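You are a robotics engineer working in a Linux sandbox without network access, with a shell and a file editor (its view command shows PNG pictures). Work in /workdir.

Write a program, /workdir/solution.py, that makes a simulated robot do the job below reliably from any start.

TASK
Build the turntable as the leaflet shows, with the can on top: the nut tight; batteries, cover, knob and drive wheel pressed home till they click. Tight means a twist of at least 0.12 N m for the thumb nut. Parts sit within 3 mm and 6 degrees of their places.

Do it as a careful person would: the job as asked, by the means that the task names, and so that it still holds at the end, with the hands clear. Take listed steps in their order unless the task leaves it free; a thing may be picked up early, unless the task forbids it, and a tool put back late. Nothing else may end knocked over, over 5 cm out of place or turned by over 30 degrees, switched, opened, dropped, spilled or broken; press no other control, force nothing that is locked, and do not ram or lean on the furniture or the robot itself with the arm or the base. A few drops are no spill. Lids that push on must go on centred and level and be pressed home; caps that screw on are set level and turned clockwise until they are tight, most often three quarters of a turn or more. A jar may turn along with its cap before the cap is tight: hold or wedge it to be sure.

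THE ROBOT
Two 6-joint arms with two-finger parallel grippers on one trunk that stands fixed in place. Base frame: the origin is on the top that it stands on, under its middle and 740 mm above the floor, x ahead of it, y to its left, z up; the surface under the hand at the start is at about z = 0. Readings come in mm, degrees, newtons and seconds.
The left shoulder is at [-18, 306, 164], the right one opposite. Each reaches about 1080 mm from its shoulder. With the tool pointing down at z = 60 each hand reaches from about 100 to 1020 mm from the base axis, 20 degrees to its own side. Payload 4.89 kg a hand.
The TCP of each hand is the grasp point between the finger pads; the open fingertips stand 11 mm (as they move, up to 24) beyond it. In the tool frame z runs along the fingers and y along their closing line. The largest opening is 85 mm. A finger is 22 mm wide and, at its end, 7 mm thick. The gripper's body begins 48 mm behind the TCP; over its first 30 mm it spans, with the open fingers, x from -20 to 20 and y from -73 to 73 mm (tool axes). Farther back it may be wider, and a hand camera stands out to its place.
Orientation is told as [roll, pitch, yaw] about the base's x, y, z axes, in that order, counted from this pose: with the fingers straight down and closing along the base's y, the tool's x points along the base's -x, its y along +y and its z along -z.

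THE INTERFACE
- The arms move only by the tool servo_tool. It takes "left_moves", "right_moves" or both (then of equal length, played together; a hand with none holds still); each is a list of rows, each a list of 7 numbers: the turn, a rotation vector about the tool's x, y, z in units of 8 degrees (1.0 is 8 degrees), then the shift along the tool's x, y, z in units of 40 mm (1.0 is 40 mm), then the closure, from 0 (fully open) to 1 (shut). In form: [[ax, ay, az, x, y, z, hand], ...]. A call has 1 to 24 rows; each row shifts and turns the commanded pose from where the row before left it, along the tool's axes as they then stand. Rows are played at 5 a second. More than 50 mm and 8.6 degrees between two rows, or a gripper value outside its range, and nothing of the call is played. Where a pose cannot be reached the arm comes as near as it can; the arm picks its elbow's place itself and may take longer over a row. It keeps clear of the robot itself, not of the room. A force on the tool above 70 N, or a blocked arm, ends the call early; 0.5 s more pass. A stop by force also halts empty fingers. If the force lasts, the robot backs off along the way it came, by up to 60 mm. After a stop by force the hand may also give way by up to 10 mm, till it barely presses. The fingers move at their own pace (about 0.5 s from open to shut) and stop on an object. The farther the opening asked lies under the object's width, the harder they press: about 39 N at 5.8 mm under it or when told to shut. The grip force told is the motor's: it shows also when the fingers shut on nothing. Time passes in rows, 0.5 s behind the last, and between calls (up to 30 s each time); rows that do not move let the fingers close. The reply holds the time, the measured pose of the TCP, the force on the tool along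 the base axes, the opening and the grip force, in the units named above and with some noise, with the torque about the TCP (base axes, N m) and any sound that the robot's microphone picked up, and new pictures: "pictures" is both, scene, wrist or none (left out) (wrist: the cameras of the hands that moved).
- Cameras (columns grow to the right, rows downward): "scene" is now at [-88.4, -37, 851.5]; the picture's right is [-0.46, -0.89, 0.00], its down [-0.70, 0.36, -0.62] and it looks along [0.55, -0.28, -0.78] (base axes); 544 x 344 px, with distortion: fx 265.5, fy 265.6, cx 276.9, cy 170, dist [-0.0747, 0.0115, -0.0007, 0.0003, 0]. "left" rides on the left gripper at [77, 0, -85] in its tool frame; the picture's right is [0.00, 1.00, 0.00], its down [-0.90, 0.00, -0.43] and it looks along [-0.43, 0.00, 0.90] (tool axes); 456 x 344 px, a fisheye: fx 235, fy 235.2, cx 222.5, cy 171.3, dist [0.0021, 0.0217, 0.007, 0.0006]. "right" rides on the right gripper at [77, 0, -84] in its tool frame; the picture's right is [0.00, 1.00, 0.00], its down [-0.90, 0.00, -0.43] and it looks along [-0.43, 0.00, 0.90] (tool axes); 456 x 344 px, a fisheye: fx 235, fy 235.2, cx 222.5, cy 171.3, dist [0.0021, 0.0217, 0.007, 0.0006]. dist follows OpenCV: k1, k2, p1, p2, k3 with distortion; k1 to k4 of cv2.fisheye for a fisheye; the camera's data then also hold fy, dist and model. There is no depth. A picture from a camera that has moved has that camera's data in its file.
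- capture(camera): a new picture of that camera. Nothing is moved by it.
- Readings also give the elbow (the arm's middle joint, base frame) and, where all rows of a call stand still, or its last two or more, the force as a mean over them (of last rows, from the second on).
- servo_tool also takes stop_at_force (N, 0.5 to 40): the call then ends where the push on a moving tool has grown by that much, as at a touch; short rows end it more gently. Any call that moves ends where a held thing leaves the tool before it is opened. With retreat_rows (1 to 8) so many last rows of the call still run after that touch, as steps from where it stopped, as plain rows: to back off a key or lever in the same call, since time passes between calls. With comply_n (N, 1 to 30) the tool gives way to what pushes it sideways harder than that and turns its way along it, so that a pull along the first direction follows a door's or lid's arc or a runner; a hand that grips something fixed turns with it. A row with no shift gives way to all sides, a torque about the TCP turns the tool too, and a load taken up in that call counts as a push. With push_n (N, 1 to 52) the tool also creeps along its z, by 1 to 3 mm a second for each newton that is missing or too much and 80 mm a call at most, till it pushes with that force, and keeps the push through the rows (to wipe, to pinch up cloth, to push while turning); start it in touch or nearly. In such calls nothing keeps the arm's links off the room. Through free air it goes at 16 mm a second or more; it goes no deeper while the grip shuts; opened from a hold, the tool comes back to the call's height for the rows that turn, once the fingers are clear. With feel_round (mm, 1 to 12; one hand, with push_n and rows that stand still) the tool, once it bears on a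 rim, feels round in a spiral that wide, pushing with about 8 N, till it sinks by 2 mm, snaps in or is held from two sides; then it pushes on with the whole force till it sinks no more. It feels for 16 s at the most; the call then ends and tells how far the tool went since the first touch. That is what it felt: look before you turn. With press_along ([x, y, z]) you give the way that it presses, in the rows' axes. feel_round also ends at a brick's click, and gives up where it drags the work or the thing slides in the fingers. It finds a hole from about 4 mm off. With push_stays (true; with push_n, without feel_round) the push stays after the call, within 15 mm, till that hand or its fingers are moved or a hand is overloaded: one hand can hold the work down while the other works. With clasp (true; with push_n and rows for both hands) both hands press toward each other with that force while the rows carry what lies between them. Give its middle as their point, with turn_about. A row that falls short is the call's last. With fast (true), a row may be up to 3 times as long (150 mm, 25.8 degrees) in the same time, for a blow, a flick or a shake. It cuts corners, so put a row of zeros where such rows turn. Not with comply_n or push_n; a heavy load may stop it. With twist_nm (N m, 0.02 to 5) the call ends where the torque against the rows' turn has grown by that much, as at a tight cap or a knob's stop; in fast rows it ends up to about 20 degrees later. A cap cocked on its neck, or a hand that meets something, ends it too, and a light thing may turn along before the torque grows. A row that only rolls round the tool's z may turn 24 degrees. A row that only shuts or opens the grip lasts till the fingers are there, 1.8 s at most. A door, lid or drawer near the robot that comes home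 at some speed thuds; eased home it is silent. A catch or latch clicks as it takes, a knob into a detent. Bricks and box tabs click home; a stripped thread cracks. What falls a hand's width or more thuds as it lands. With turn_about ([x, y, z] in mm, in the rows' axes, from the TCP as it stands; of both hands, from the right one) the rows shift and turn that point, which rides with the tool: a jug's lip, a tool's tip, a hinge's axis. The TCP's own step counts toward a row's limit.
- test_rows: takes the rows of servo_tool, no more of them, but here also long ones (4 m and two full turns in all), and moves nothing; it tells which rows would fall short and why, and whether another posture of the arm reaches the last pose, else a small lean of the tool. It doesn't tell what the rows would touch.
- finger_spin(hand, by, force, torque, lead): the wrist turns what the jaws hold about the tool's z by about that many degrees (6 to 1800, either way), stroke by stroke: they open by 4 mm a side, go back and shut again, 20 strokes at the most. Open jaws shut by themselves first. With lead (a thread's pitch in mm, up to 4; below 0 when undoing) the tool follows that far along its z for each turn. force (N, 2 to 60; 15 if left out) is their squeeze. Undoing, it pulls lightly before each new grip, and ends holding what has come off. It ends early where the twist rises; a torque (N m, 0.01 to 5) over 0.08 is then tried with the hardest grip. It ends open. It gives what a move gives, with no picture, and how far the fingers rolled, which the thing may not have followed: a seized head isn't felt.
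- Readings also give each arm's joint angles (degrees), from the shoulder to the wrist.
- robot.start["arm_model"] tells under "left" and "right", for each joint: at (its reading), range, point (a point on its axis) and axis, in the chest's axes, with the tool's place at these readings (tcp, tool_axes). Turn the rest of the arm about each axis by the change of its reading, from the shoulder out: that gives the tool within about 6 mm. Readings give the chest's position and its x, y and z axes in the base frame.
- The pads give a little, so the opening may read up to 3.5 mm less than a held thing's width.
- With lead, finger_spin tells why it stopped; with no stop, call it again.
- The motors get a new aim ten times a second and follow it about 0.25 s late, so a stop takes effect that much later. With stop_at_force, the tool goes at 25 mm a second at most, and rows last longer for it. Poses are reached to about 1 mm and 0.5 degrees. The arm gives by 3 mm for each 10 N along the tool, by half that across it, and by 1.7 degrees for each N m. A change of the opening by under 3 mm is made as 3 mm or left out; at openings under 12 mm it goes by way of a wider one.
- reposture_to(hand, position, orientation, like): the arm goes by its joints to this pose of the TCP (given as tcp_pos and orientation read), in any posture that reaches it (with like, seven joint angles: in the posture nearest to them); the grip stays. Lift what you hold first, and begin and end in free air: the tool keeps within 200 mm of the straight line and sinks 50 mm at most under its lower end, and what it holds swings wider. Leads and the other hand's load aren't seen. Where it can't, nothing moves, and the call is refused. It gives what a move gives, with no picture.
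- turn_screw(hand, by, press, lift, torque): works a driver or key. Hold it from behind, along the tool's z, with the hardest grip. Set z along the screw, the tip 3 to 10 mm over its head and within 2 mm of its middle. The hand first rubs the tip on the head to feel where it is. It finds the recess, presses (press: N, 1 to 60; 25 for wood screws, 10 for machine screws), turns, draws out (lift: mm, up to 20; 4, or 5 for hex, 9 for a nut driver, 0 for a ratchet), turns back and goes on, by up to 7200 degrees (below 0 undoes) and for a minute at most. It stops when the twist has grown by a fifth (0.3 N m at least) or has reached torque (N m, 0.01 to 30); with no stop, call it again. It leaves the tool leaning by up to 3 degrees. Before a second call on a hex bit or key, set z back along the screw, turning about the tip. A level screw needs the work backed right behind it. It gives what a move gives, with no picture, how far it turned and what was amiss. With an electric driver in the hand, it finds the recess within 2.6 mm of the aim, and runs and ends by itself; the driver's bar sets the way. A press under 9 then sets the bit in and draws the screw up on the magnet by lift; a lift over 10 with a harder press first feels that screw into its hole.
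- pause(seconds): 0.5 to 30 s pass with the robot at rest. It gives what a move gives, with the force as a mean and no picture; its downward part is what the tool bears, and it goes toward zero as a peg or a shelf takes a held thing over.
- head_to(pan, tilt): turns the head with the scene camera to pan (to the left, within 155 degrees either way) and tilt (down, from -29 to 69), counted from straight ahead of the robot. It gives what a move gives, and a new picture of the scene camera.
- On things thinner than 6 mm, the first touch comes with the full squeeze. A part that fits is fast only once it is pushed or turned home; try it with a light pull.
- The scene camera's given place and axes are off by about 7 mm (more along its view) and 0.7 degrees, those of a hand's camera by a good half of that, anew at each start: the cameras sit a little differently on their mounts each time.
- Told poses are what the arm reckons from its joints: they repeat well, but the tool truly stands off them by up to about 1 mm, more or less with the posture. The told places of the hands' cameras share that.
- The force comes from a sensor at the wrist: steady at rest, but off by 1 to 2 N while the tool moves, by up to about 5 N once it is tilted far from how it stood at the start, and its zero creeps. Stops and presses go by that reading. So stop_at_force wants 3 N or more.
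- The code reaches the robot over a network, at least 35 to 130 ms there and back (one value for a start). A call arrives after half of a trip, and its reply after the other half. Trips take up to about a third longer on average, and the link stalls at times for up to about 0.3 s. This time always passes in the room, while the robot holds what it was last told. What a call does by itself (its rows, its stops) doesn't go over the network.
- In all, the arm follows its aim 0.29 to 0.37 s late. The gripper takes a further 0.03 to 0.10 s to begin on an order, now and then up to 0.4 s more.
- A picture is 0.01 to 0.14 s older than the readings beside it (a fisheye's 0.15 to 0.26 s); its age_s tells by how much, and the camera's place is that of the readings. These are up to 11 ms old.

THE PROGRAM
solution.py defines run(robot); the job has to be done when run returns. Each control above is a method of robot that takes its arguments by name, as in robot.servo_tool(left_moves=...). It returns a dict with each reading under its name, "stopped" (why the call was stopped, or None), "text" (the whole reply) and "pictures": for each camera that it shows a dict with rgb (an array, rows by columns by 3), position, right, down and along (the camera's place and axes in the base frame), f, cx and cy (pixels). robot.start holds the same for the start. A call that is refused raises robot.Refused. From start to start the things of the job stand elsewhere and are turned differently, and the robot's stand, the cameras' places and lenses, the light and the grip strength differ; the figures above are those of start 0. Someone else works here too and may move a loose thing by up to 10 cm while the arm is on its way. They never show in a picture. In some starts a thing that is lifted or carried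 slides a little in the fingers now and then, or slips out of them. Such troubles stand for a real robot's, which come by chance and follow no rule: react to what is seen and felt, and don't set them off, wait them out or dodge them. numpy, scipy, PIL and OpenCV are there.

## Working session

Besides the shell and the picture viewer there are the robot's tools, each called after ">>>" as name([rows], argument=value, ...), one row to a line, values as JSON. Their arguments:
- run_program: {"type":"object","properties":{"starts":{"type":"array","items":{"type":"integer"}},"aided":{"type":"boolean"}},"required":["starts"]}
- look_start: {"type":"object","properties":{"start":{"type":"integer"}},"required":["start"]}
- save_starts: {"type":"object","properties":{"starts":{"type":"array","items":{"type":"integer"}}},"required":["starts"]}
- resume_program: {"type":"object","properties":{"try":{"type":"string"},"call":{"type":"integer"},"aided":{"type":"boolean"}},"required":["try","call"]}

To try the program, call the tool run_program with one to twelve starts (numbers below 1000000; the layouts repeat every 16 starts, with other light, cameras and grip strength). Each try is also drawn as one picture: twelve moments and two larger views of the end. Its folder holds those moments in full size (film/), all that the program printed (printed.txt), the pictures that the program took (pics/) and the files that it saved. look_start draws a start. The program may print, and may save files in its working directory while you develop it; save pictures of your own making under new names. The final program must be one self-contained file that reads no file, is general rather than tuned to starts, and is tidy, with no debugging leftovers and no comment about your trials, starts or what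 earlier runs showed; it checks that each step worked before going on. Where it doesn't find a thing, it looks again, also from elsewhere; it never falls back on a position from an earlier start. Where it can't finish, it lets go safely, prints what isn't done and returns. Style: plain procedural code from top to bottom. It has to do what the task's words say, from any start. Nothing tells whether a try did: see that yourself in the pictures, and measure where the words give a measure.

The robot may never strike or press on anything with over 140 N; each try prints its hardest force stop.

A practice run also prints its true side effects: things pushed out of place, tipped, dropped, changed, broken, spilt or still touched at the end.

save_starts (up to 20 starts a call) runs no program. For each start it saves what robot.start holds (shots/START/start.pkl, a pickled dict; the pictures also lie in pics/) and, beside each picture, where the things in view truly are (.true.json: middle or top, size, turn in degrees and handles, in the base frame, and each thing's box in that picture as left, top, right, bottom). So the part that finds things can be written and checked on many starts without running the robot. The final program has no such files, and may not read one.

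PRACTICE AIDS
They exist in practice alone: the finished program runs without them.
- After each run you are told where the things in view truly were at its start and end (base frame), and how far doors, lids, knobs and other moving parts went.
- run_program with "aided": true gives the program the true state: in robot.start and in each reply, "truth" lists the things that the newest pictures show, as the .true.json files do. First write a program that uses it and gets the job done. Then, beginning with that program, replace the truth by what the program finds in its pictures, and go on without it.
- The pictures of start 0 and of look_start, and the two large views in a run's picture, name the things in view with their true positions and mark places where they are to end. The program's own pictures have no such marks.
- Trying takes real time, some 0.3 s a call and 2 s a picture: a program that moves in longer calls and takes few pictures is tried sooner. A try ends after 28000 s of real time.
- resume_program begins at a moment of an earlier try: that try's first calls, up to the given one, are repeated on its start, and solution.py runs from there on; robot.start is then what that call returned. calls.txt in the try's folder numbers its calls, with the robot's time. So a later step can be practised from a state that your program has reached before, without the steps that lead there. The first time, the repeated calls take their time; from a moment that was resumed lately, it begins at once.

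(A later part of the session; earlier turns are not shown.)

```bash
cd /workdir && cat src/p4_survey.py && cat src/pc_const.py && cat t38.py lib.py
```

```text
# ---------------------------------------------------------------- surveying the table

LOOKOUTS = np.array([(200, -790, 300, 0, 20, 0), (430, -770, 300, 0, 20, 0), (400, -500, 300, 0, 10, 0),
                     (450, -220, 300, 0, 15, 0), (290, -220, 260, 0, 20, 0)], float)
OTHER_LOOKOUTS = LOOKOUTS[::-1] + (-50, 60, 0, 0, -10, 0)
WORK_AREA = (350, -520), (370, 480)
WIDER_AREA = (350, -500), (370, 530)


def view_from(pose):
    """A view from the pose, or from the nearest one that is clear of the wall, the things and the arm itself."""
    pose = np.array(pose, float)
    while 'leaflet' in rig.things and to_frame(rig.things['leaflet'], arm_points(pose, 85))[:, 1].max() > WALL - 13:
        pose = shifted(pose, -5 * heading(rig.things['leaflet'][2] + 90))
    while arm_margin(pose)[0] < 22 or headroom(pose) < 10:
        pose = shifted(pose, 5 * (UP if headroom(pose) < 10 else heading(polar(pose)[1])))
    travel(unwound(pose))
    return look()


def origin_of(place):
    return np.r_[place[:2], place[3]]


def seat_of(name):
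    """Where the part belongs, as [x, y, yaw, z]."""
    u, v, z, yaw = SEATS[name]
    base = rig.things['base']
    return np.r_[from_frame(base, [u, v, z])[:2], base[2] + yaw, z]


def bulk(name, origin):
    """Points round a part, for masking it in a view."""
    radius, height = SIZE[kind_of(name)]
    foot = -height if kind_of(name) in LYING else 0
    return origin + np.vstack([ring_outline(0, 0, z, radius + 1, 16)[0] for z in (foot, height)])


def vacant(name, place):
    """Whether no other known thing stands at the place."""
    for other, there in rig.things.items():
        u, v, _ = to_frame(there, origin_of(place))
        if other == 'leaflet':
            taken = abs(u) < min(230 + v / 2, 260) and v > -10
        elif other == 'base':
            taken = abs(u) < 140 and abs(v) < 88 and place[3] < DECK - 8
        else:
            radius = 18 if other == 'platter' and other in rig.fitted else SIZE[kind_of(other)][0]
            taken = other != name and np.hypot(u, v) < radius + 6
        if taken:
            return False
    return True


def yaws_of(name):
    return range(-180, 0, 15) if kind_of(name) in ('battery', 'roller', 'cover') else (0,)


def places_of(name, views, middle, span, cell, z):
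    """The vacant places at a height that look like the part, as (score, [x, y, yaw, z]), best first."""
    kind = kind_of(name)
    cell *= 2 if SIZE[kind][0] > 26 else 1
    peaks = spot(LOOKS[kind], views, middle, span, cell, yaws_of(name), z - LYING.get(kind, 0))
    return [(score, np.r_[place, z]) for score, place in peaks[:30] if score > 0.2 and vacant(name, np.r_[place, z])]


def find_parts(names, views):
    """Enter those of the parts that show in the views, each at its likeliest vacant place."""
    for kind in LOOKS:
        alike = [name for name in names if kind_of(name) == kind]
        for _, place in places_of(alike[0], views, *WORK_AREA, 2, LYING.get(kind, 0)) if alike else []:
            if alike and vacant(alike[0], place):
                rig.things[alike.pop(0)] = place


def find_base(views):
    """Find the base roughly; which way round it stands shows by its well, or is known."""
    peaks = spot(LOOKS['base'], views, *WORK_AREA, 4, range(-180, 0, 5))
    if not peaks or peaks[0][0] < 0.3:
        return False
    ways = peaks[0][1], peaks[0][1] + [0, 0, 180]
    view = min(views, key=lambda view: np.hypot(*(view.place[:2] - ways[0][:2])))
    well = box_outline(*WELL, DECK, 15, 18, 0, 3)[0]
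    if 'base' in rig.things:
        rig.things['base'] = min(ways, key=lambda way: abs(wrap(way[2] - rig.things['base'][2])))
    else:
        rig.things['base'] = min(ways, key=lambda way: sample(likeness(view, 'grey'), project(view, from_frame(way, well))).mean())
    fit_base([view], (8, 5, 3), np.r_[8, 8, 3, np.zeros(6)])
    return True


def base_in_place(view):
    """Fit the base afresh; returns whether it still stands about where it did."""
    view = SimpleNamespace(**{**vars(view), 'clear': view.clear.copy()})
    for name in rig.fitted:
        if kind_of(name) != 'battery':
            cover_up(view, bulk(name, origin_of(seat_of(name))))
    if rig.held:
        cover_up(view, bulk(rig.held.name, held_origin()))
    known = rig.things['base']
    share = fit_base([view], (5, 3, 2), np.r_[1, 1, 0.3, np.zeros(6)])
    note('base', round(share, 2), 10 * (rig.things['base'] - known))
    if share < 0.45:
        rig.things['base'] = known
    for name in rig.fitted:
        rig.things[name] = seat_of(name)
    return share >= 0.45


def follow_base():
    """Find the base again from high above; returns the view that showed it."""
    for u, v, z in ((0, 60, 310), (-40, 20, 340), (40, 40, 340)):
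        base = rig.things['base']
        view = view_from(np.r_[from_frame(base, [u, v, z]), base[2] + 90, 15, 0])
        if base_in_place(view) or find_base([view]) and base_in_place(view):
            return view
    raise Trouble('the base was not found again')


def find_leaflet(views):
    peaks = spot(LOOKS['leaflet'], views, *WORK_AREA, 4, range(-130, -49, 3))
    if peaks and peaks[0][0] > 0.4:
        rig.things['leaflet'] = peaks[0][1]


def calibrate():
    """Learn how the camera sits on the hand, from views of the base from all sides; returns whether that worked."""
    base = rig.things['base']
    views = [view_from(np.r_[from_frame(base, [u, v, z]), base[2] + yaw, pitch, 0]) for u, v, z, yaw, pitch in (
        (60, 0, 130, 0, 0), (40, -20, 130, -90, 0), (40, 20, 130, 180, 0), (50, 70, 130, 90, 25),
        (20, 30, 170, 90, 0), (0, 60, 290, 90, 15))]
    share = fit_base(views, (12, 8, 5, 3, 2, 2), np.array([8, 8, 3, 4, 4, 6, 0.5, 0.5, 0.5]))
    note('calibrate', round(share, 2), rig.things['base'])
    if share < 0.4:
        rig.mount = np.zeros(6)
    return share >= 0.4


def survey():
    """Find base, leaflet and parts, and learn from the base how the camera sits on the hand."""
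    move(shifted(rig.pose, (310 - rig.pose[2]) * UP), rest=0)
    for lookouts in (LOOKOUTS, LOOKOUTS[::-1], OTHER_LOOKOUTS, LOOKOUTS):
        rig.things = {}
        rig.views = [view_from(pose) for pose in lookouts]
        if find_base(rig.views):
            find_leaflet(rig.views)
            find_parts(['can', 'plinth'], rig.views)
            if calibrate():
                find_leaflet(rig.views)
                find_parts(SEATS, rig.views)
                note('survey', rig.things)
                return
    raise Trouble('the base was not made out')


def survey_again(lookouts):
    """Look over the table afresh; the parts that are not where they were count as strays."""
    rig.views = [follow_base()] + [view_from(pose) for pose in lookouts]
    find_leaflet(rig.views)
    loose = [name for name in SEATS if name not in rig.fitted]
    for name in loose:
        if name in rig.things and not places_of(name, rig.views, rig.things[name], 6, 2, rig.things[name][3]):
            del rig.things[name]
    missing = [name for name in loose if name not in rig.things]
    find_parts(missing, rig.views)
    rig.strays.update(missing)
    note('survey again', missing, {name: rig.things.get(name) for name in missing})


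def outlined(name, view, place, tries=(0,)):
    """The place at which the part's outline fits a view best, near the given one and at its height."""
    kind = kind_of(name)
    turns = [15 * UP] if len(yaws_of(name)) > 1 else []
    fits = [trace(kind, view, origin_of(place), level(place[2] + turn), [[9, 0, 0], [0, 9, 0]], turns) for turn in tries]
    _, origin, frame = max(fits, key=lambda fit: fit[0])
    return np.r_[origin[:2], np.degrees(np.arctan2(frame[1, 0], frame[0, 0])), place[3]]


# ---------------------------------------------------------------- the kit

# The base in its own frame: u along its length toward the battery well, v toward its back.
DECK = 32.0
SPINDLE = np.array([-55.0, 0.0])
SOCKET = np.array([5.3, 56.1])
DIAL = np.array([88.0, -48.0])
WELL = np.array([88.0, 38.0])

# The height of the parts board, and how far behind the leaflet's foot the wall may begin.
BOARD = 10.0
WALL = 140.0

# What stands up from the deck, as middle, radius and height.
FITTINGS = [(SPINDLE, 7, 80), (DIAL, 6, 44)] + [(SPINDLE + way, 12, 45) for way in ((50, 0), (-50, 0), (0, 50), (0, -50))]

# Each part's seat as u, v, z and yaw, in the order of the leaflet.
SEATS = {
    'battery 1': (88, 50.5, 20.4, 0), 'battery 2': (88, 25.5, 20.4, 0), 'knob': (*DIAL, 34, 0), 'cover': (*WELL, 30, 0),
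    'motor': (*SOCKET, 14, 0), 'wheel': (*SOCKET, 46.5, 0),
    'roller 1': (-5, 0, 41, 0), 'roller 2': (-105, 0, 41, 0), 'roller 3': (-55, 50, 41, 90),
    'roller 4': (-55, -50, 41, 90), 'bearing': (*SPINDLE, 38.7, 0), 'platter': (*SPINDLE, 49, 0),
    'nut': (*SPINDLE, 72, 0), 'plinth': (*SPINDLE, 57, 0), 'can': (*SPINDLE, 90, 0)}

# Radius and height of each kind of part above its origin: the middle of those that lie, else the middle of the foot.
SIZE = dict(battery=(25, 7), roller=(12, 8), knob=(12, 17), wheel=(12, 11), nut=(12.5, 12.5), bearing=(12, 10),
            motor=(12.5, 41), plinth=(28, 40), can=(22.5, 128), platter=(70, 22), cover=(42, 16))

# Width between the pads, height of the fingertips above the origin, and how much wider the fingers come down.
GRIP = dict(battery=(14, -2.5, 10), roller=(16, -3, 10), knob=(24, 5, 14), wheel=(24, 2.5, 14), nut=(25, 3, 14),
            bearing=(24, 2.5, 14), motor=(25, 19, 14), plinth=(56, 24, 14), can=(44, 87, 19), platter=(36, 11, 16),
            cover=(12, 8, 14))

# For a part that has to be set right: where along its z it is held, and its length if that fits between the pads.
HOLD = dict(battery=0, roller=0, knob=8.5, wheel=5.5, nut=6, bearing=5, motor=16, plinth=20, can=80, platter=16, cover=11)
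LENGTH = dict(battery=50, roller=24, knob=17, wheel=11, nut=12.5, bearing=10, plinth=40)

# The height of the plate beneath a handle or hub.
PLATE = dict(cover=6.5, platter=9.5)

# The parts that lie: the height of their axis on the board, and their radius.
LYING = dict(battery=15.3, roller=16.0)
RADII = dict(battery=7.0, roller=8.0)
TABLE_RGB = np.array([0.85, 1.0, 0.83], np.float32)


def kind_of(name):
    return name.split()[0]
from lib import *
ims=[]
for s in (79,63,95,111):
    d=shots(f'038_start{s}'); reset(); V=views_of(d[:5]); rig.mount=d[14]['mount']
    print(s,[(round(float(q),2),p[:2].tolist()) for q,p in spot(LOOKS['bearing'],V,*WORK_AREA,2)[:4]])
    p=np.array([35,-754,8.])
    for v in V[:3]:
        c=project(v,p); w=40*v.focal[0]/np.linalg.norm(p-v.place); print('  ',c, sample(v.clear,c[None]))
        ims.append(cv2.remap(bgr(v),(c+(np.indices((200,200)).T/100-1)*w).astype(np.float32),None,cv2.INTER_CUBIC))
montage(ims,6)
# offline access to the program's parts
import glob
for _f in ['p0_head','pc_const','p1_motion','p2a_camera','p2b_find','p2c_pose','p3_plan','p4_survey','p5_pick','p6_seat','p6_stray']:
    try: _src=open('/workdir/src/%s.py'%_f).read()
    except FileNotFoundError: continue
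    exec(compile(_src,'/workdir/src/%s.py'%_f,'exec'))
def note(*a): print(*a)
from data import RUNS,load
import pickle,time
TN={'turntable base':'base','speed knob':'knob','drive wheel':'wheel','thumb nut':'nut','ball bearing':'bearing','motor':'motor','plinth':'plinth','display can':'can','platter':'platter','battery cover':'cover','battery':'battery','roller':'roller','turntable leaflet':'leaflet','parts board':'tray'}
def reset():
    rig.mount=np.zeros(6); rig.table=None; rig.things={}; rig.fitted=set(); rig.held=None; rig.strays=set(); rig.misses=[]; rig.shoulder=np.array([60,-420,164.])
def views_of(d): return [view_of(s['pic'],s['pose'],s['opening']) for s in d]
def truths(d):
    T={}
    for s in d:
        for t in s['truth'] or []:
            if t['name'] in TN:
                L=T.setdefault(TN[t['name']],[]); p=[*t['centre'][:2],t['yaw']]
                if p not in L: L.append(p)
    return {k:np.array(v) for k,v in T.items()}
def bgr(view,g=110): return np.ascontiguousarray(np.clip(view.rgb*g,0,255).astype(np.uint8)[:,:,::-1])
def montage(ims,cols,path='/workdir/v/a.png'):
    ims=list(ims)
    while len(ims)%cols: ims.append(ims[0]*0)
    cv2.imwrite(path,np.vstack([np.hstack(ims[i:i+cols]) for i in range(0,len(ims),cols)]))
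np.set_printoptions(precision=2,suppress=True,linewidth=200)
def shots(run):
    d=pickle.load(open('/workdir/runs/%s/shots.pkl'%run,'rb'))
    for s in d:
        if s['pic']['rgb'].ndim<3: s['pic']['rgb']=cv2.imdecode(s['pic']['rgb'],1)[:,:,::-1]
    return d
def pic_view(run,n,opening=85):
    import json
    j=json.load(open(f'/workdir/runs/{run}/pics/{n:03d}_right.json')); j['rgb']=cv2.imread(f'/workdir/runs/{run}/pics/{n:03d}_right.png')[:,:,::-1]
    C=np.array([j['right'],j['down'],j['along']]).T; M=np.array([[0,1,0],[-0.9034,0,-0.4287],[-0.4287,0,0.9034]]).T
    T=C@M.T; pose=shifted(pose_with(T),np.array(j['position'])-T@[77,0,-84])
    return view_of(j,pose,opening)
```

```bash
cd /workdir && cat src/p6_stray.py src/p2c_pose.py
```

```text
# ---------------------------------------------------------------- finding a stray part

def plausible(kind, middle, foot):
    """Whether a part can lie there: before the leaflet, low unless on the base, and not where a look-alike is."""
    for other, place in rig.things.items():
        u, v, z = to_frame(place, middle)
        if other == 'base':
            hollow = max(abs([u, v] - WELL) - [27, 31]) < 0 or np.hypot(*([u, v] - SOCKET)) < 13
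            aside = max(abs(u) - 140, abs(v) - 88)
            lowest, highest = -3 - SIZE[kind][0] / 5, 95 if aside < 10 else BOARD + 6
            fine = lowest < foot < highest and (aside > -2 or z > DECK + 2 or hollow)
        elif other == 'leaflet':
            fine = v < (0 if abs(u) < 215 else WALL - 30)
        else:
            other = kind_of(other)
            fine = (np.hypot(u, v) > RADII.get(other, SIZE[other][0]) + 2 or abs(z - place[3] - HOLD[other]) > 17
                    or not any({kind, other} <= group for group in LOOKALIKES))
        if not fine:
            return False
    return polar(middle)[0] > 75 and polar(middle)[1] < 90


def stray_points(name, views, middle, span, near):
    """Where the middle of the part may be, at any height and however it lies; the likeliest and nearest first."""
    kind, found, points = kind_of(name), [], []
    radius = RADII.get(kind, 0)
    ways = [(1.0, LOOKS[kind], radius - LYING.get(kind, 0), radius + HOLD[kind])]
    ways += [(0.5, looks, 0, SIZE[kind][0]) for looks in LOOKS_TIPPED.get(kind, [])]
    floors = 0, BOARD, 20, DECK, 44, 57, SEATS[name][2] - radius
    for floor, (weight, looks, lift, rise) in itertools.product(floors, ways):
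        for score, place in spot(looks, views, middle, span, 2 + 2 * (max(SIZE[kind]) > 41), yaws_of(name), floor + lift)[:30]:
            point = np.r_[place[:2], floor + rise]
            if score > 0.12 and plausible(kind, point, floor):
                found.append((weight * score / (100 + np.hypot(*(point[:2] - near[:2]))), point))
    for _, point in sorted(found, key=lambda peak: -peak[0]):
        if all(np.hypot(*(point - other)[:2]) > 25 for other in points):
            points.append(point)
    return points


def behind_deck(view, point):
    """Whether a point beside the base is seen from across the deck."""
    there, eye = to_frame(rig.things['base'], np.array([point, view.place]))[:, :2]
    edge = np.clip(there, [-140, -88], [140, 88])
    return (there - edge) @ (eye - edge) < 0


def examine(name, point):
    """Look at a point from four sides; returns how well the part shows there, its origin and its axes."""
    kind = kind_of(name)
    height = point[2] + max(2 * SIZE[kind][0], SIZE[kind][1]) + 25
    yaws = polar(point)[1] + np.array([-160, -70, 20, 110])
    views = [view_from(np.r_[(point - 25 * heading(yaw))[:2], height, yaw, 0, 0]) for yaw in yaws]
    for view, (other, place) in itertools.product(views, rig.things.items()):
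        if kind_of(other) == kind:
            cover_up(view, origin_of(place) + hull(kind) @ level(place[2]).T)
        elif other == 'base' and behind_deck(view, point):
            cover_up(view, from_frame(place, box_outline(0, 0, DECK, 138, 86, 10, 10)[0]), convex=False)
    fits = []
    for middle in stray_points(name, views, point, 40, point)[:2] or [point]:
        score, origin, frame = attitude(kind, views, middle)
        foot = (origin + hull(kind) @ frame.T)[:, 2].min()
        note('examine', name, middle, round(float(score), 2), origin, (100 * axis_of(name, frame)).round())
        fits.append((score * plausible(kind, origin + HOLD[kind] * frame[:, 2], foot), origin, frame))
    return max(fits, key=lambda fit: fit[0])


def search(name):
    """Find a part that is not where it was last seen, and enter its place; returns its origin and axes."""
    kind, near = kind_of(name), rig.things.get(name, rig.pose)
    set_opening(85)
    for lookouts, area in ((LOOKOUTS, WORK_AREA), (OTHER_LOOKOUTS, WIDER_AREA)):
        survey_again(lookouts)
        rig.things.pop(name, None)
        fits = [(0, None, None)]
        for point in stray_points(name, rig.views, *area, near)[:4]:
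            if fits[-1][0] < dict(motor=0.3, wheel=0.6).get(kind, 0.5):
                fits.append(examine(name, point))
        score, origin, frame = max(fits, key=lambda fit: fit[0])
        if score > (0.2 if kind in ('motor', 'bearing') else 0.4):
            yaw = np.degrees(np.arctan2(frame[1, 0], frame[0, 0]))
            rests = np.r_[np.array([0, BOARD, DECK, SEATS['plinth'][2]]) + RADII.get(kind, 0), LYING.get(kind, 0)]
            rest = rests[np.argmin(abs(rests - origin[2]))]
            rig.things[name] = np.r_[origin[:2], yaw if kind == 'battery' else wrap(yaw + 90, 180) - 90,
                                     rest if abs(origin[2] - rest) < 1.8 + SIZE[kind][0] / 30 else origin[2]]
            return origin, frame
    rig.things[name] = np.r_[near[:2], 0, 0]
    raise Trouble(f'the {name} was not found')


# ---------------------------------------------------------------- setting a stray part right

def bare_place(name):
    """A bare spot of the table near the hand, at a handy distance from the arm and well away from all things."""
    radius = max(SIZE[kind_of(name)][0], SIZE[kind_of(name)][1] / 2)
    places = []
    for score, place in spot([('table', 0, 0, radius + 35)], rig.views, *WORK_AREA, 8):
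        point = np.r_[place[:2], 0]
        space = min(aside.min() for aside, _ in surroundings(point[None], radius, [name]))
        if score > 0.8 and space > 20 and 330 < polar(point)[0] < 600:
            places.append((np.hypot(*(point - rig.pose[:3])[:2]) - 8 * min(space, 90), point))
    if not places:
        raise Trouble('there is no bare spot on the table')
    return min(places, key=lambda option: option[0])[1]


def axis_of(name, frame):
    return frame[:, 0 if kind_of(name) in LYING else 2]


def resting(held, tool, point):
    """The pose, with the given axes, at which the held part or a fingertip rests on the table at a point."""
    pose = pose_with(tool)
    load = held_points(pose, held)
    lowest = min(load[:, 2].min(), arm_points(pose, held.width)[:, 2].min())
    return unwound(shifted(pose, point - np.r_[load[:, :2].mean(axis=0), lowest]))


def setting_pose(held, tool, point):
    """Cost and pose for setting the held part down, turned so that the hand can well take it again."""
    options = []
    for turn in range(0, 360, 20):
        pose = resting(held, level(turn) @ tool, point)
        others = [resting(held, level(turn + 180) @ tool * flip, point) for flip in ([1, 1, 1], [-1, -1, 1])]
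        cost, *again = (awkwardness(other, held.width + 8, [held.name]) for other in [pose] + others)
        frame = axes(pose) @ held.frame
        if kind_of(held.name) in ('battery', 'cover'):
            cost += 40 * (1 + frame[1, 0])
        elif kind_of(held.name) not in LYING:
            cost += 15 * (1 - frame[:, 2] @ heading(polar(point)[1]))
        options.append((cost + min(*again, 40), pose))
    return handiest(options, 20)


def set_down(pose):
    """Set the held part on the table."""
    if pose is None:
        raise Trouble(f'no way was found to set the {rig.held.name} down')
    carry(shifted(pose, 14 * UP))
    unloaded = force()
    play([shifted(pose, UP)], step=1.8, rest=2, stop_at_force=5)
    sink((pose[:3] + axes(pose) @ rig.held.origin)[2], unloaded)
    let_go()


def turning_grips(name, origin, frame, turn):
    """Grips in which the fingertips stay clear of the table both before and after a turn, as (cost, pose, held)."""
    kind, axis = kind_of(name), axis_of(name, frame)
    if kind == 'cover':
        lines = [frame[:, 1]]
    elif abs(axis[2]) > 0.98:
        lines = [np.cross(heading(angle), axis) for angle in range(0, 180, 15)]
    else:
        lines = [np.cross(UP, axis)]
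    middle = origin + frame @ [0, 0, HOLD[kind]]
    on_base = (abs(to_frame(rig.things['base'], middle)[:2]) < [140, 88]).all()
    if kind == 'battery' and on_base and middle[2] < DECK + 4:
        middle = middle + 15 * np.sign(axis[2]) * axis
    floors = [((origin + hull(kind) @ frame.T - middle) @ way.T)[:, 2].min() for way in (np.eye(3), turn)]
    floors[0] = max(floors[0], on_base * DECK - middle[2])
    grips = []
    for line, width in [(line, GRIP[kind][0]) for line in lines] + [(axis, LENGTH.get(kind))] * (kind in LENGTH):
        for side, pitch in itertools.product((-1, 1), range(-60, 61, 5)):
            y = side * line / np.linalg.norm(line)
            x = np.cross(UP, y)
            if abs(y[2]) > 0.6:
                continue
            z = Rotation.from_rotvec(pitch * y, degrees=True).apply(np.cross(x, y) / np.linalg.norm(x))
            tool = np.array([np.cross(y, z), y, z]).T
            leans = -tool[2, 2], -(turn @ tool)[2, 2]
            if min(leans) < 0.49:
                continue
            tips = np.array([(a, b, 0) for a in (-11, 11) for b in (-width / 2 - 7, width / 2 + 7)])
            for aside in range(-9, 10, 3):
                for depth in range(14, -1, -1):
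                    corners = (tips + [aside, 0, depth]) @ tool.T
                    clear = corners[:, 2].min() - floors[0], (corners @ turn.T)[:, 2].min() - floors[1]
                    if clear[0] > 1 and clear[1] > -3 and (corners @ frame)[:, 2].min() + HOLD[kind] > PLATE.get(kind, -99):
                        pose = unwound(shifted(pose_with(tool), middle + tool @ [aside, 0, depth - finger_reach(width)]))
                        held = SimpleNamespace(name=name, width=width, origin=(origin - pose[:3]) @ tool, frame=tool.T @ frame)
                        cost = 30 * (1 - min(leans)) + abs(aside) / 2 + 2 * max(0, 5 - depth) + 8 * (line is axis) - min(0, clear[1])
                        grips.append((cost, pose, held))
                        break
    return grips


def set_right(name, origin, frame):
    """Take the part as it lies and set it on a bare spot, turned as far toward upright as one grip allows."""
    axis, point = axis_of(name, frame), bare_place(name)
    tilt = np.degrees(np.arccos(np.clip(axis[2], -1, 1)))
    for wanted in (90,) if kind_of(name) in LYING else (0 if tilt < 105 else 90, 90 * round(tilt / 90)):
        hinges = [np.cross(axis, UP)] if abs(axis[2]) < 0.98 else [heading(angle) for angle in range(0, 360, 30)]
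        options = []
        for hinge in hinges:
            goal = Rotation.from_rotvec(-wanted * hinge / np.linalg.norm(hinge), degrees=True).apply(UP)
            turn = Rotation.align_vectors([goal], [axis])[0].as_matrix()
            options += [(cost, pose, held, turn) for cost, pose, held in turning_grips(name, origin, frame, turn)]
        note('set right', name, round(tilt), wanted, len(options))
        options = [(cost + awkwardness(pose, held.width + 8, [name]), pose, held, turn)
                   for cost, pose, held, turn in sorted(options, key=lambda option: option[0])[:1500]]
        for cost, pose, held, turn in sorted(options, key=lambda option: option[0])[:12]:
            last = setting_pose(held, turn @ axes(pose), point)[1] if cost < np.inf else None
            if last is not None and in_reach(column(pose, 0, 130)):
                note('  grip', round(cost, 1), pose, last, held.origin, held.width)
                rig.opening = held.width + 8
                back = 10 - ((held_points(pose, held) - pose[:3]) @ axes(pose)[:, 2]).min() + 24
                travel(backed(pose, back + 30))
                move(backed(pose, back))
                seize(name, pose, held.width, origin, frame)
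                lift(20)
                set_down(last)
                return
    rig.misses.clear()
    raise Trouble(f'no way was found to take the {name} as it lies')


# ---------------------------------------------------------------- telling how a fallen part lies

# The parts as solids along their axis: colour, how much that counts, from, to, and the radius or a box's half sides.
SOLIDS = dict(
    battery=[('blue', 1, -24.5, 24, 7), ('not blue', 2, 24, 25.5, 2.7)],
    roller=[('not yellow', 0.3, -12, -5.5, 2), ('yellow', 1, -5.5, 5.5, 7.7), ('not yellow', 0.3, 5.5, 12, 2)],
    knob=[('hole', 4, -0.1, 0, 3.5), ('red', 1, 0, 16.5, 12)],
    wheel=[('dark', 1, 0, 10.5, 12), ('yellow', 1, 10.5, 11, 7.4)],
    nut=[('hole', 4, -0.1, 0, 3.5), ('yellow', 1, 0, 12, 12.3)],
    bearing=[('not rose', 0.3, -0.2, -0.1, 6), ('rose', 1, -0.1, 0, 10), ('not rose', 0.3, 0, 10, 12),
             ('rose', 1, 10, 10.1, 10), ('not rose', 0.3, 10.1, 10.2, 6)],
    motor=[('dark', 1, 0, 3, 12.3), ('steel', 1, 3, 28, 12.3), ('bronze', 2, 28, 32, 4.3), ('steel', 1, 32, 41, 1.8)],
    plinth=[('hole', 4, -0.1, 0, 19), ('purple', 1, 0, 39.5, 28), ('purple', 1, 39.5, 39.6, 23)],
    can=[('brown', 1, 0, 104, 22.5), ('cream', 1, 104, 127, 18.5)],
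    platter=[('white', 1, 0, 8.5, 70), ('white', 1, 8.5, 21.5, 18)],
    cover=[('white', 1, 0, 5.5, 31, 35), ('white', 1, 5.5, 15, 16, 6)])

# Blurred edges make a part seem this much nearer to the camera.
BLUR = 0.8


@functools.cache
def corners(low, high, *size):
    """Points on the two rims of a solid."""
    if len(size) == 2:
        return np.array([(i * size[0], j * size[1], z) for z in (low, high) for i in (-1, 1) for j in (-1, 1)])
    return np.vstack([ring_outline(0, 0, z, size[0], 16)[0] for z in (low, high)])


@functools.cache
def hull(kind):
    """Points on the rims of a part, in its own frame."""
    points = np.vstack([corners(*solid[2:]) for solid in SOLIDS[kind]])
    return points[:, [2, 0, 1]] if kind in LYING else points


def window(kind, view, point):
    """A cut-out of a view round a point: what each pixel gains as background, as each of the solids, or as an edge."""
    size = np.linalg.norm(np.ptp(hull(kind), axis=0)) / 2
    scale = 48 * np.linalg.norm(point - view.place) / view.focal[0] / (1.4 * size + 25)
    corner = project(view, point) - 48 / scale
    pixels = corner + np.indices((96, 96)).T / scale
    tones = cv2.GaussianBlur(sample(view.tones, pixels), (0, 0), 0.7)
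    slope = max(scale, 1) * np.linalg.norm(np.gradient(tones, axis=(0, 1)), axis=(0, 3))
    gains = [weight * (sample(likeness(view, colour), pixels) - 0.5) for colour, weight, *_ in SOLIDS[kind]]
    gains = np.array([0 * slope, *gains, 5 * (slope / (slope + 0.1) - 0.3)])
    clear = ndimage.minimum_filter(sample(view.clear, pixels), 3) > 0.9
    return SimpleNamespace(view=view, corner=corner, scale=scale, gains=(gains * clear).reshape(len(gains), -1),
                           areas=np.where(clear, 1, 0.3))


def agreement(kind, windows, origin, frame):
    """Paint the part into the cut-outs, from far to near; returns the gain of that, and the area covered."""
    gain = area = 0
    points = origin + np.array([corners(*solid[2:]) for solid in SOLIDS[kind]]) @ frame.T
    for cut in windows:
        pixels = (16 * cut.scale * (project(cut.view, points) - cut.corner)).astype(np.int32)
        eye = (cut.view.place - origin) @ frame[:, 2]
        labels = np.zeros((96, 96), np.uint8)
        for index in np.argsort([min(eye - solid[2], solid[3] - eye) for solid in SOLIDS[kind]]):
            rim = cv2.convexHull(pixels[index])
            cv2.fillConvexPoly(labels, rim, int(index) + 1, shift=4)
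            cv2.polylines(labels, [rim], True, len(points) + 1, shift=4)
        covered = np.flatnonzero(labels)
        gain, area = gain + cut.gains[labels.flat[covered], covered].sum(), area + cut.areas.flat[covered].sum()
    return gain, area


def nub_ahead(view, origin, axis):
    """Above zero if a view shows that a battery's nub, grey in the blue end face, is where the axis points; else below."""
    end = np.sign((view.place - origin) @ axis)
    ray = view.place - origin - 25 * end * axis
    if end * ray @ axis < 0.15 * np.linalg.norm(ray):
        return 0.0
    side = np.cross(ray, axis) / np.linalg.norm(np.cross(ray, axis))
    points = origin + np.arange(23.5, 27, 0.5)[:, None, None] * end * axis + np.array([[-4.7], [0], [4.7]]) * side
    blue = sample(view.tones, project(view, points)) @ [-1, 1, 0]
    return end * np.clip((blue[:, ::2].min(axis=1) - blue[:, 1]).max() - 0.18, -0.18, 0.3)


def attitude(kind, views, point):
    """How a part lies whose middle is near a point: how well that agrees with the views, its origin and its axes."""
    windows = [window(kind, view, point) for view in views]
    span = 12 + 0.4 * max(SIZE[kind])

    def placed(figures):
        tilt = wrap(figures[4], 180 if kind in ('bearing', *PLATE) else 360)
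        frame = Rotation.from_euler('ZYZ', [figures[3], tilt, figures[5]], degrees=True).as_matrix()
        return figures[:3] - HOLD[kind] * frame[:, 2], frame

    def cost(figures):
        return 100 * max(0, abs(figures[:3] - point).max() - span) - agreement(kind, windows, *placed(figures))[0]

    def refined(figures):
        simplex = figures + np.vstack([np.zeros(6), np.diag([2, 2, 2, 15, 15, 15])])
        return minimize(cost, figures, method='Nelder-Mead', options=dict(initial_simplex=simplex, maxfev=250)).x

    bounds = [(value - span, value + span) for value in point] + [(-200, 200), (-100, 200), (-100, 100)]
    best = differential_evolution(cost, bounds, maxiter=50, seed=0, polish=False, x0=np.r_[point, 0, 0, 0]).x
    for _ in range(2):
        turns = (0, 0, 0), (0, 180, 0), (90, 0, 0), (90, 180, 0), (0, 90, 0), (0, -90, 0), (0, 0, 90)
        best = min((refined(best + np.r_[0, 0, 0, turn]) for turn in turns), key=cost)
    origin, frame = placed(best)
    gain, area = agreement(kind, windows, origin, frame)
    if kind == 'battery' and sum(nub_ahead(view, origin, frame[:, 2]) for view in views) < 0:
        frame = frame * [1, -1, -1]
    return gain / (area + 1), origin - BLUR * UP, frame[:, [2, 0, 1]] if kind in LYING else frame
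```

```bash
cd /workdir && cat src/p5_pick.py src/p6_seat.py src/p6_begin.py src/p7_run.py
```

```text
# ---------------------------------------------------------------- taking a part

def grip_pose(name, place, yaw, pitch, roll):
    """The hand's pose that holds the part at a place."""
    width, tips, _ = GRIP[kind_of(name)]
    pose = unwound(np.r_[origin_of(place), yaw, pitch, roll])
    if kind_of(name) in LYING:
        return backed(shifted(pose, 0.1 * abs(pitch) * UP), finger_reach(width) + tips)
    return backed(shifted(pose, (tips + 3 + 0.15 * abs(pitch)) * UP), finger_reach(width) - 3)


def awkwardness(pose, opening, ignore):
    """A cost for reaching down to a pose; infinite where arm or hand would not be clear, or a like grip has failed."""
    margin, joint = arm_margin(pose)
    missed = any(np.linalg.norm((pose - miss)[:3]) < 20 and abs(wrap(pose[3] - miss[3], 180)) < 25 for miss in rig.misses)
    if margin < 3 or abs(joint) > 160 or missed:
        return np.inf
    clearance = hand_room([backed(pose, back) for back in (0, 20, 45, 80)], opening, ignore)
    return np.inf if clearance < 1 else abs(joint) / 60 + max(0, 30 - margin) / 3 + max(0, 20 - clearance) / 2


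def handiest(options, rise):
    """The cheapest of the (cost, pose) options that the arm reaches, down from above."""
    for cost, pose in sorted(options, key=lambda option: option[0])[:5]:
        if cost < np.inf and in_reach(column(pose, rise, 130 + rise)):
            return cost, pose
    return np.inf, None


def grips_at(name, place, pitch, turns, ignore):
    """The poses for holding the part at a place, with their costs."""
    kind = kind_of(name)
    poses = [unwound(grip_pose(name, place, place[2] + turn, pitch, roll))
             for turn in turns for roll in (range(-15, 16, 5) if kind in LYING else (0,))]
    return [(abs(pose[5]) + awkwardness(pose, GRIP[kind][0] + GRIP[kind][2], ignore), pose) for pose in poses]


def plan_grip(name):
    """Poses for taking the part and for seating it, with the same lean, so that it stays level; or None."""
    ways = dict(battery=[[0], [180]], cover=[[0], [180]], roller=[[0, 180]]).get(kind_of(name), [range(0, 360, 15)])
    least, best = np.inf, None
    for pitch in (0,) if name == 'nut' else sorted(range(-35, 36, 5), key=abs):
        for turns in ways:
            if 1.5 * abs(pitch) < least:
                taking, first = handiest(grips_at(name, rig.things[name], pitch, turns, [name]), 0)
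                seating, last = handiest(grips_at(name, seat_of(name), pitch, turns, [name, 'base', *rig.fitted]), 20)
                if 1.5 * abs(pitch) + taking + seating < least:
                    least, best = 1.5 * abs(pitch) + taking + seating, (first, last)
    note('plan', name, best)
    return best


def sight(name, view):
    """Find the part exactly in a close view."""
    known = rig.things[name]
    places = [place for score, place in places_of(name, [view], known, 24, 1.5, known[3]) if score > 0.25]
    if not places:
        raise Trouble(f'the {name} is not where it was')
    place = outlined(name, view, places[0], range(0, 180 if kind_of(name) == 'roller' else 1, 30))
    place[2] = known[2] + wrap(place[2] - known[2], 180)
    note('sight', name, place - known)
    if np.hypot(*(place - known)[:2]) > 12:
        raise Trouble(f'the {name} has been moved')
    rig.things[name] = place
    return place


def offset_error():
    """By how much the arm stands off its commanded place, sideways."""
    return (measured() - rig.pose)[:3] * [1, 1, 0]


def held_origin():
    here = measured()
    return here[:3] + axes(here) @ rig.held.origin


def seize(name, pose, width, origin, frame):
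    """Go down to the pose and grip the part."""
    rig.misses.append(pose)
    if play([shifted(pose, -offset_error())], step=3, rest=2, stop_at_force=12):
        note('blocked', rig.reading['stopped'], measured() - pose)
        if np.linalg.norm((measured() - pose)[:3]) > 3:
            raise Trouble(f'the fingers met something on the way down to the {name}')
        move(backed(measured(), 1.5))
    opening = rig.opening
    reached = set_opening(width - 7)
    note('grip', name, reached, rig.reading['right_gripper_force'], measured() - pose, force())
    if not -3.5 < reached - width < 2.5:
        set_opening(opening)
        raise Trouble(f'the {name} was missed')
    here = measured()
    tool = axes(here)
    middle = origin + frame @ [0, 0, HOLD[kind_of(name)]]
    origin = origin - tool[:, 1] * ((middle - here[:3]) @ tool[:, 1])
    rig.held = SimpleNamespace(name=name, width=width, origin=(origin - here[:3]) @ tool, frame=tool.T @ frame)
    rig.things.pop(name, None)
    rig.misses.clear()


def take(name, pose, examined):
    """Grip the part with the hand turned about as in the pose; unless just examined, it is sighted on the way down."""
    kind = kind_of(name)
    width, tips, spare = GRIP[kind]
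    clear = SIZE[kind][1] - tips + 10
    rig.opening = width + spare
    for go, back in ((travel, clear + 50), (move, clear)):
        go(backed(pose, back))
        before = rig.things[name]
        place = before if examined else sight(name, look())
        pose = grip_pose(name, place, pose[3] + place[2] - before[2], *pose[4:])
    move(backed(pose, clear - 7), rest=1)
    seize(name, pose, width, origin_of(place), level(pose[3] + 180 * round((place[2] - pose[3]) / 180)))


# ---------------------------------------------------------------- seating a part

# Heights above the seat: where the part is still clear of everything, and at most where it comes to rest unpressed.
DROP = dict(battery=(22, 10.5), knob=(17, 4), cover=(10, 2.2), motor=(23, 14), wheel=(14, 4), roller=(15, 8),
            bearing=(47, 35), platter=(36, 3), nut=(13, 7), plinth=(32, 3), can=(13, 3))

# The push in newtons under which a part has to stand at its depth, unless it has clicked home before.
PUSH = dict(battery=50, knob=50, cover=50, wheel=50, motor=10, bearing=35, nut=3)


def over(place, pose, height):
    """The hand's pose, turned as given, that brings the held part to a height above a place."""
    pose = np.r_[0, 0, 0, pose[3:]]
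    return shifted(pose, origin_of(place) + height * UP - axes(pose) @ rig.held.origin)


def check_grip(view):
    """Make sure that the held part shows as the fingers took it; after a fresh grip, touch alone decides.

    So it does for a roller, whose two ends are easily taken for each other.
    """
    name, origin, frame = rig.held.name, held_origin(), axes(view.pose) @ rig.held.frame
    seen = trace(kind_of(name), view, origin, frame, [10 * view.axes[:, 1]])[1]
    faults = {'has slid in the fingers': kind_of(name) != 'roller' and np.linalg.norm(seen - origin) > 3.3,
              'is the wrong way round': kind_of(name) == 'battery' and nub_ahead(view, seen, frame[:, 0]) < 0}
    note('slide', round(np.linalg.norm(seen - origin) * (kind_of(name) != 'roller'), 1))
    for fault, shows in faults.items():
        if shows and (name, fault) not in rig.faults:
            rig.faults.add((name, fault))
            raise Trouble(f'the {name} {fault}')


def sink(floor, unloaded):
    """Step down, giving way sideways, till the held part bears firmly; returns its height above the floor."""
    stopped = None
    for _ in range(50):
        push = force() - unloaded
        height = held_origin()[2] - floor
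        if stopped or push[2] > (5 if height > 2 else 2.5):
            note('  sunk', to_frame(rig.things['base'], held_origin()) - SEATS[rig.held.name][:3], push)
            return height
        if height < -5:
            break
        stopped = play([shifted(rig.pose, push * [0.15, 0.15, 0] - UP)], rest=2)
    raise Trouble(f'the {rig.held.name} found nothing to rest on')


def lower(pose):
    """Bring the held part down into its seat, feeling round for the way in where it meets a rim."""
    name = rig.held.name
    free, rest = DROP[kind_of(name)]
    turn = pose[3] - rig.things['base'][2]
    for last in (False, False, True):
        carry(over(seat_of(name), np.r_[pose[:3], rig.things['base'][2] + turn, pose[4:]], free + 12))
        view = look()
        check_grip(view)
        if base_in_place(view) or last:
            break
        follow_base()
    seat, pose = seat_of(name), np.r_[pose[:3], rig.things['base'][2] + turn, pose[4:]]
    move(over(seat, pose, free), step=10)
    unloaded = force()
    for aside in [0 * UP] + [radius * heading(angle + 45 * radius) for radius in (1, 2) for angle in range(0, 360, 60)]:
        goal = shifted(over(seat, pose, min(rest, 11) + 1), aside - offset_error())
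        play([np.r_[goal[:2], rig.pose[2] - 1, goal[3:]], goal], step=1.8, rest=2, stop_at_force=5)
        if sink(seat[3], unloaded) < rest:
            return
        move(shifted(measured(), 2.5 * UP), rest=1)
    raise Trouble(f'the {name} does not go into its seat')


def let_go():
    """Ease the push, open just enough and draw the hand up clear of the part."""
    held, rig.held = rig.held, None
    top = held_points(measured(), held)[:, 2].max()
    play([shifted(rig.pose, max(0.0, measured()[2] - rig.pose[2] - 0.4) * UP)])
    set_opening(held.width + (4 if kind_of(held.name) == 'battery' else 8))
    lift(top + 30 - arm_points(rig.pose, rig.opening)[:, 2].min())


def touch_top(name):
    """Set the fingertips on the part in its seat, as upright as the arm can; returns the pose at which it is home."""
    kind = kind_of(name)
    set_opening(12 if kind == 'bearing' else 0)
    top = origin_of(seat_of(name)) + SIZE[kind][1] * UP
    for pitch in range(0, 31, 5):
        home = unwound(np.r_[top, polar(top)[1] if pitch else rig.pose[3], pitch, 0])
        tool = axes(home)
        home = shifted(home, -tool @ [np.clip(-170 * tool[2, 0], -9, 9), 0, finger_reach(0)])
        way = [shifted(home, height * UP) for height in (DROP[kind][1] + 25, DROP[kind][1] + 6, -12)]
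        if arm_margin(way[2])[0] > 3 and in_reach(way):
            break
    move(*way[:2])
    play([shifted(home, -3 * UP - offset_error())], step=1.8, stop_at_force=4)
    note('top', name, round(measured()[2] - home[2], 1), pitch)
    return home


def press(name):
    """Press the part home with the fingertips, till it clicks or bears firmly; returns whether it is at its depth."""
    kind = kind_of(name)
    unloaded = force()
    home = touch_top(name)
    for _ in range(40):
        height, push = measured()[2] - home[2], force() - unloaded
        done = abs(height) < 1.8 and push[2] > (min(10, PUSH[kind]) if rig.clicked else PUSH[kind])
        if done or push[2] > 54 or not -3 < height < DROP[kind][1] + 2.5:
            break
        if play([shifted(rig.pose, push * [0.05, 0.05, 0] - 2 * UP)], rest=1):
            break
    note('pressed', name, round(height, 1), push, rig.clicked)
    play([shifted(home, (DROP[kind][1] + 30) * UP)], rest=2)
    resync()
    return done


def screw_on():
    """Turn the nut down till it is tight, and draw the hand up."""
    rig.held, rolled, tight = None, 0.0, False
    while not tight and rolled < 2700:
        take_reading(rig.robot.finger_spin(hand='right', by=min(1440, 2760 - rolled), force=20, torque=0.2, lead=1.0))
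        resync()
        note([line for line in rig.reading['text'].split('\n') if not line.startswith(('left', 'right_', 'chest', 'head'))], rig.pose)
        rolled += max(100.0, abs(rig.reading['fingers rolled']))
        tight = 'rose to the torque' in str(rig.reading['stopped'])
    set_opening(GRIP['nut'][0] + 12)
    lift(40)
    if not tight:
        raise Trouble('the nut did not come tight')


def in_seat(name):
    """Whether the part shows in its seat, seen from above it."""
    kind = kind_of(name)
    set_opening(50)
    view = look()
    base_in_place(view)
    seat = seat_of(name)
    colours = [patch for patch in LOOKS[kind] if not patch[0].startswith(('not', 'table'))]
    peaks = spot(colours, [view], seat, 0, 1.5, seat[2:3], seat[3] - LYING.get(kind, 0))
    error = outlined(name, view, seat) - seat
    note('in seat', name, [round(float(score), 2) for score, _ in peaks], error[:2], wrap(error[2], 180))
    return bool(peaks) and peaks[0][0] > 0.4 and np.hypot(*error[:2]) < dict(battery=10, roller=4).get(kind, 2.5)


# ---------------------------------------------------------------- the job

# From this distance from the arm's foot on, the upright hand reaches down anywhere.
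ELBOW_ROOM = 224.0


def at_seat(name):
    """Whether the part was last seen in its seat; the nut also where it is on its thread."""
    error = rig.things[name] - seat_of(name)
    askew = len(yaws_of(name)) > 1 and abs(wrap(error[2], 180)) > 15
    return np.hypot(*error[:2]) < 3 and abs(error[3]) < (8 if name == 'nut' else 3) and not askew


def draw_base_out():
    """Draw the base a little away from the arm by its spindle, so that the hand can stand upright over that."""
    spindle = from_frame(rig.things['base'], [*SPINDLE, 66])
    distance, angle = polar(spindle)
    pose = unwound(backed(np.r_[spindle, angle, 25, 0], 22))
    rig.opening = 52
    travel(backed(pose, 70))
    if base_in_place(look()) and not play([pose], step=5, rest=1, stop_at_force=12):
        set_opening(0)
        play([shifted(rig.pose, (ELBOW_ROOM + 15 - distance) * heading(angle))], step=3, rest=2, stop_at_force=30)
        note('drawn', distance, force())
        set_opening(52)
    move(backed(rig.pose, 60), step=15)
    follow_base()


def advance(name):
    """Take the next step with a part, as it lies now; returns whether it is then home."""
    stray = name in rig.strays or name not in rig.things
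    origin, frame = search(name) if stray else (origin_of(rig.things[name]), level(rig.things[name][2]))
    rig.strays.add(name)
    spindle = seat_of('nut')
    if 'nut' not in rig.fitted and polar(spindle)[0] < ELBOW_ROOM and np.hypot(*(origin[:2] - spindle[:2])) > 90:
        draw_base_out()
    rise = axis_of(name, frame)[2]
    lies_right = abs(rise) < 0.17 if kind_of(name) in LYING else rise > 0.99
    there = lies_right and at_seat(name)
    if name == 'nut' or not there:
        poses = lies_right and plan_grip(name)
        if not poses:
            set_right(name, origin, frame)
            return False
        take(name, poses[0], stray)
        if not there:
            lift(20)
            rig.clicked = False
            lower(poses[1])
        if name == 'nut':
            screw_on()
        else:
            let_go()
    rig.things[name] = seat_of(name)
    rig.fitted.add(name)
    return (kind_of(name) not in PUSH or press(name)) and (there or in_seat(name))


def free_hand():
    """Lift the hand out of where it is, and set down what it holds: on a bare spot, or failing that right below."""
    resync()
    if not rig.held:
        play([backed(rig.pose, 20)], step=15, rest=2)
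        resync()
        lift(max(5.0, 10 - headroom(rig.pose)))
        return
    try:
        lift(max(5.0, -headroom(rig.pose)))
        set_down(setting_pose(rig.held, axes(rig.pose), bare_place(rig.held.name))[1])
    except Trouble:
        if rig.held:
            play([shifted(rig.pose, -rig.pose[2] * UP)], step=2, stop_at_force=4)
            let_go()


def fit(name):
    """Fit one part, and check it; where a step fails, look again and go on from what is seen."""
    troubled = False
    for _ in range(10):
        try:
            if troubled:
                free_hand()
            troubled = False
            if advance(name):
                return
            note('NOT HOME', name)
        except (Trouble, rig.robot.Refused) as trouble:
            print(f'Trouble: {trouble}.')
            note('TROUBLE', trouble, rig.pose)
            troubled = True
        rig.fitted.discard(name)
    raise Trouble(f'the {name} could not be fitted')


def begin(robot):
    start = robot.start
    rig.robot, rig.reading, rig.clicked = robot, start, False
    rig.things, rig.fitted, rig.strays, rig.faults, rig.held = {}, set(), set(), set(), None
    rig.mount, rig.table, rig.misses = np.zeros(6), None, []
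    rig.opening, rig.pose, rig.trust = 85.0, measured(), 4
    rig.shoulder = np.array(start['arm_model']['right']['point'][0]) + start['chest position']
    park_left_arm(start)


def run(robot):
    begin(robot)
    try:
        survey()
        for name in SEATS:
            fit(name)
        print('The turntable is built, with the can on top.')
    except (Trouble, robot.Refused) as trouble:
        print(f'Stopped: {trouble}. Not fitted: {", ".join(name for name in SEATS if name not in rig.fitted)}.')
    try:
        free_hand()
        lift(40)
    except (Trouble, robot.Refused) as trouble:
        print(f'The hand could not be drawn up: {trouble}.')
```

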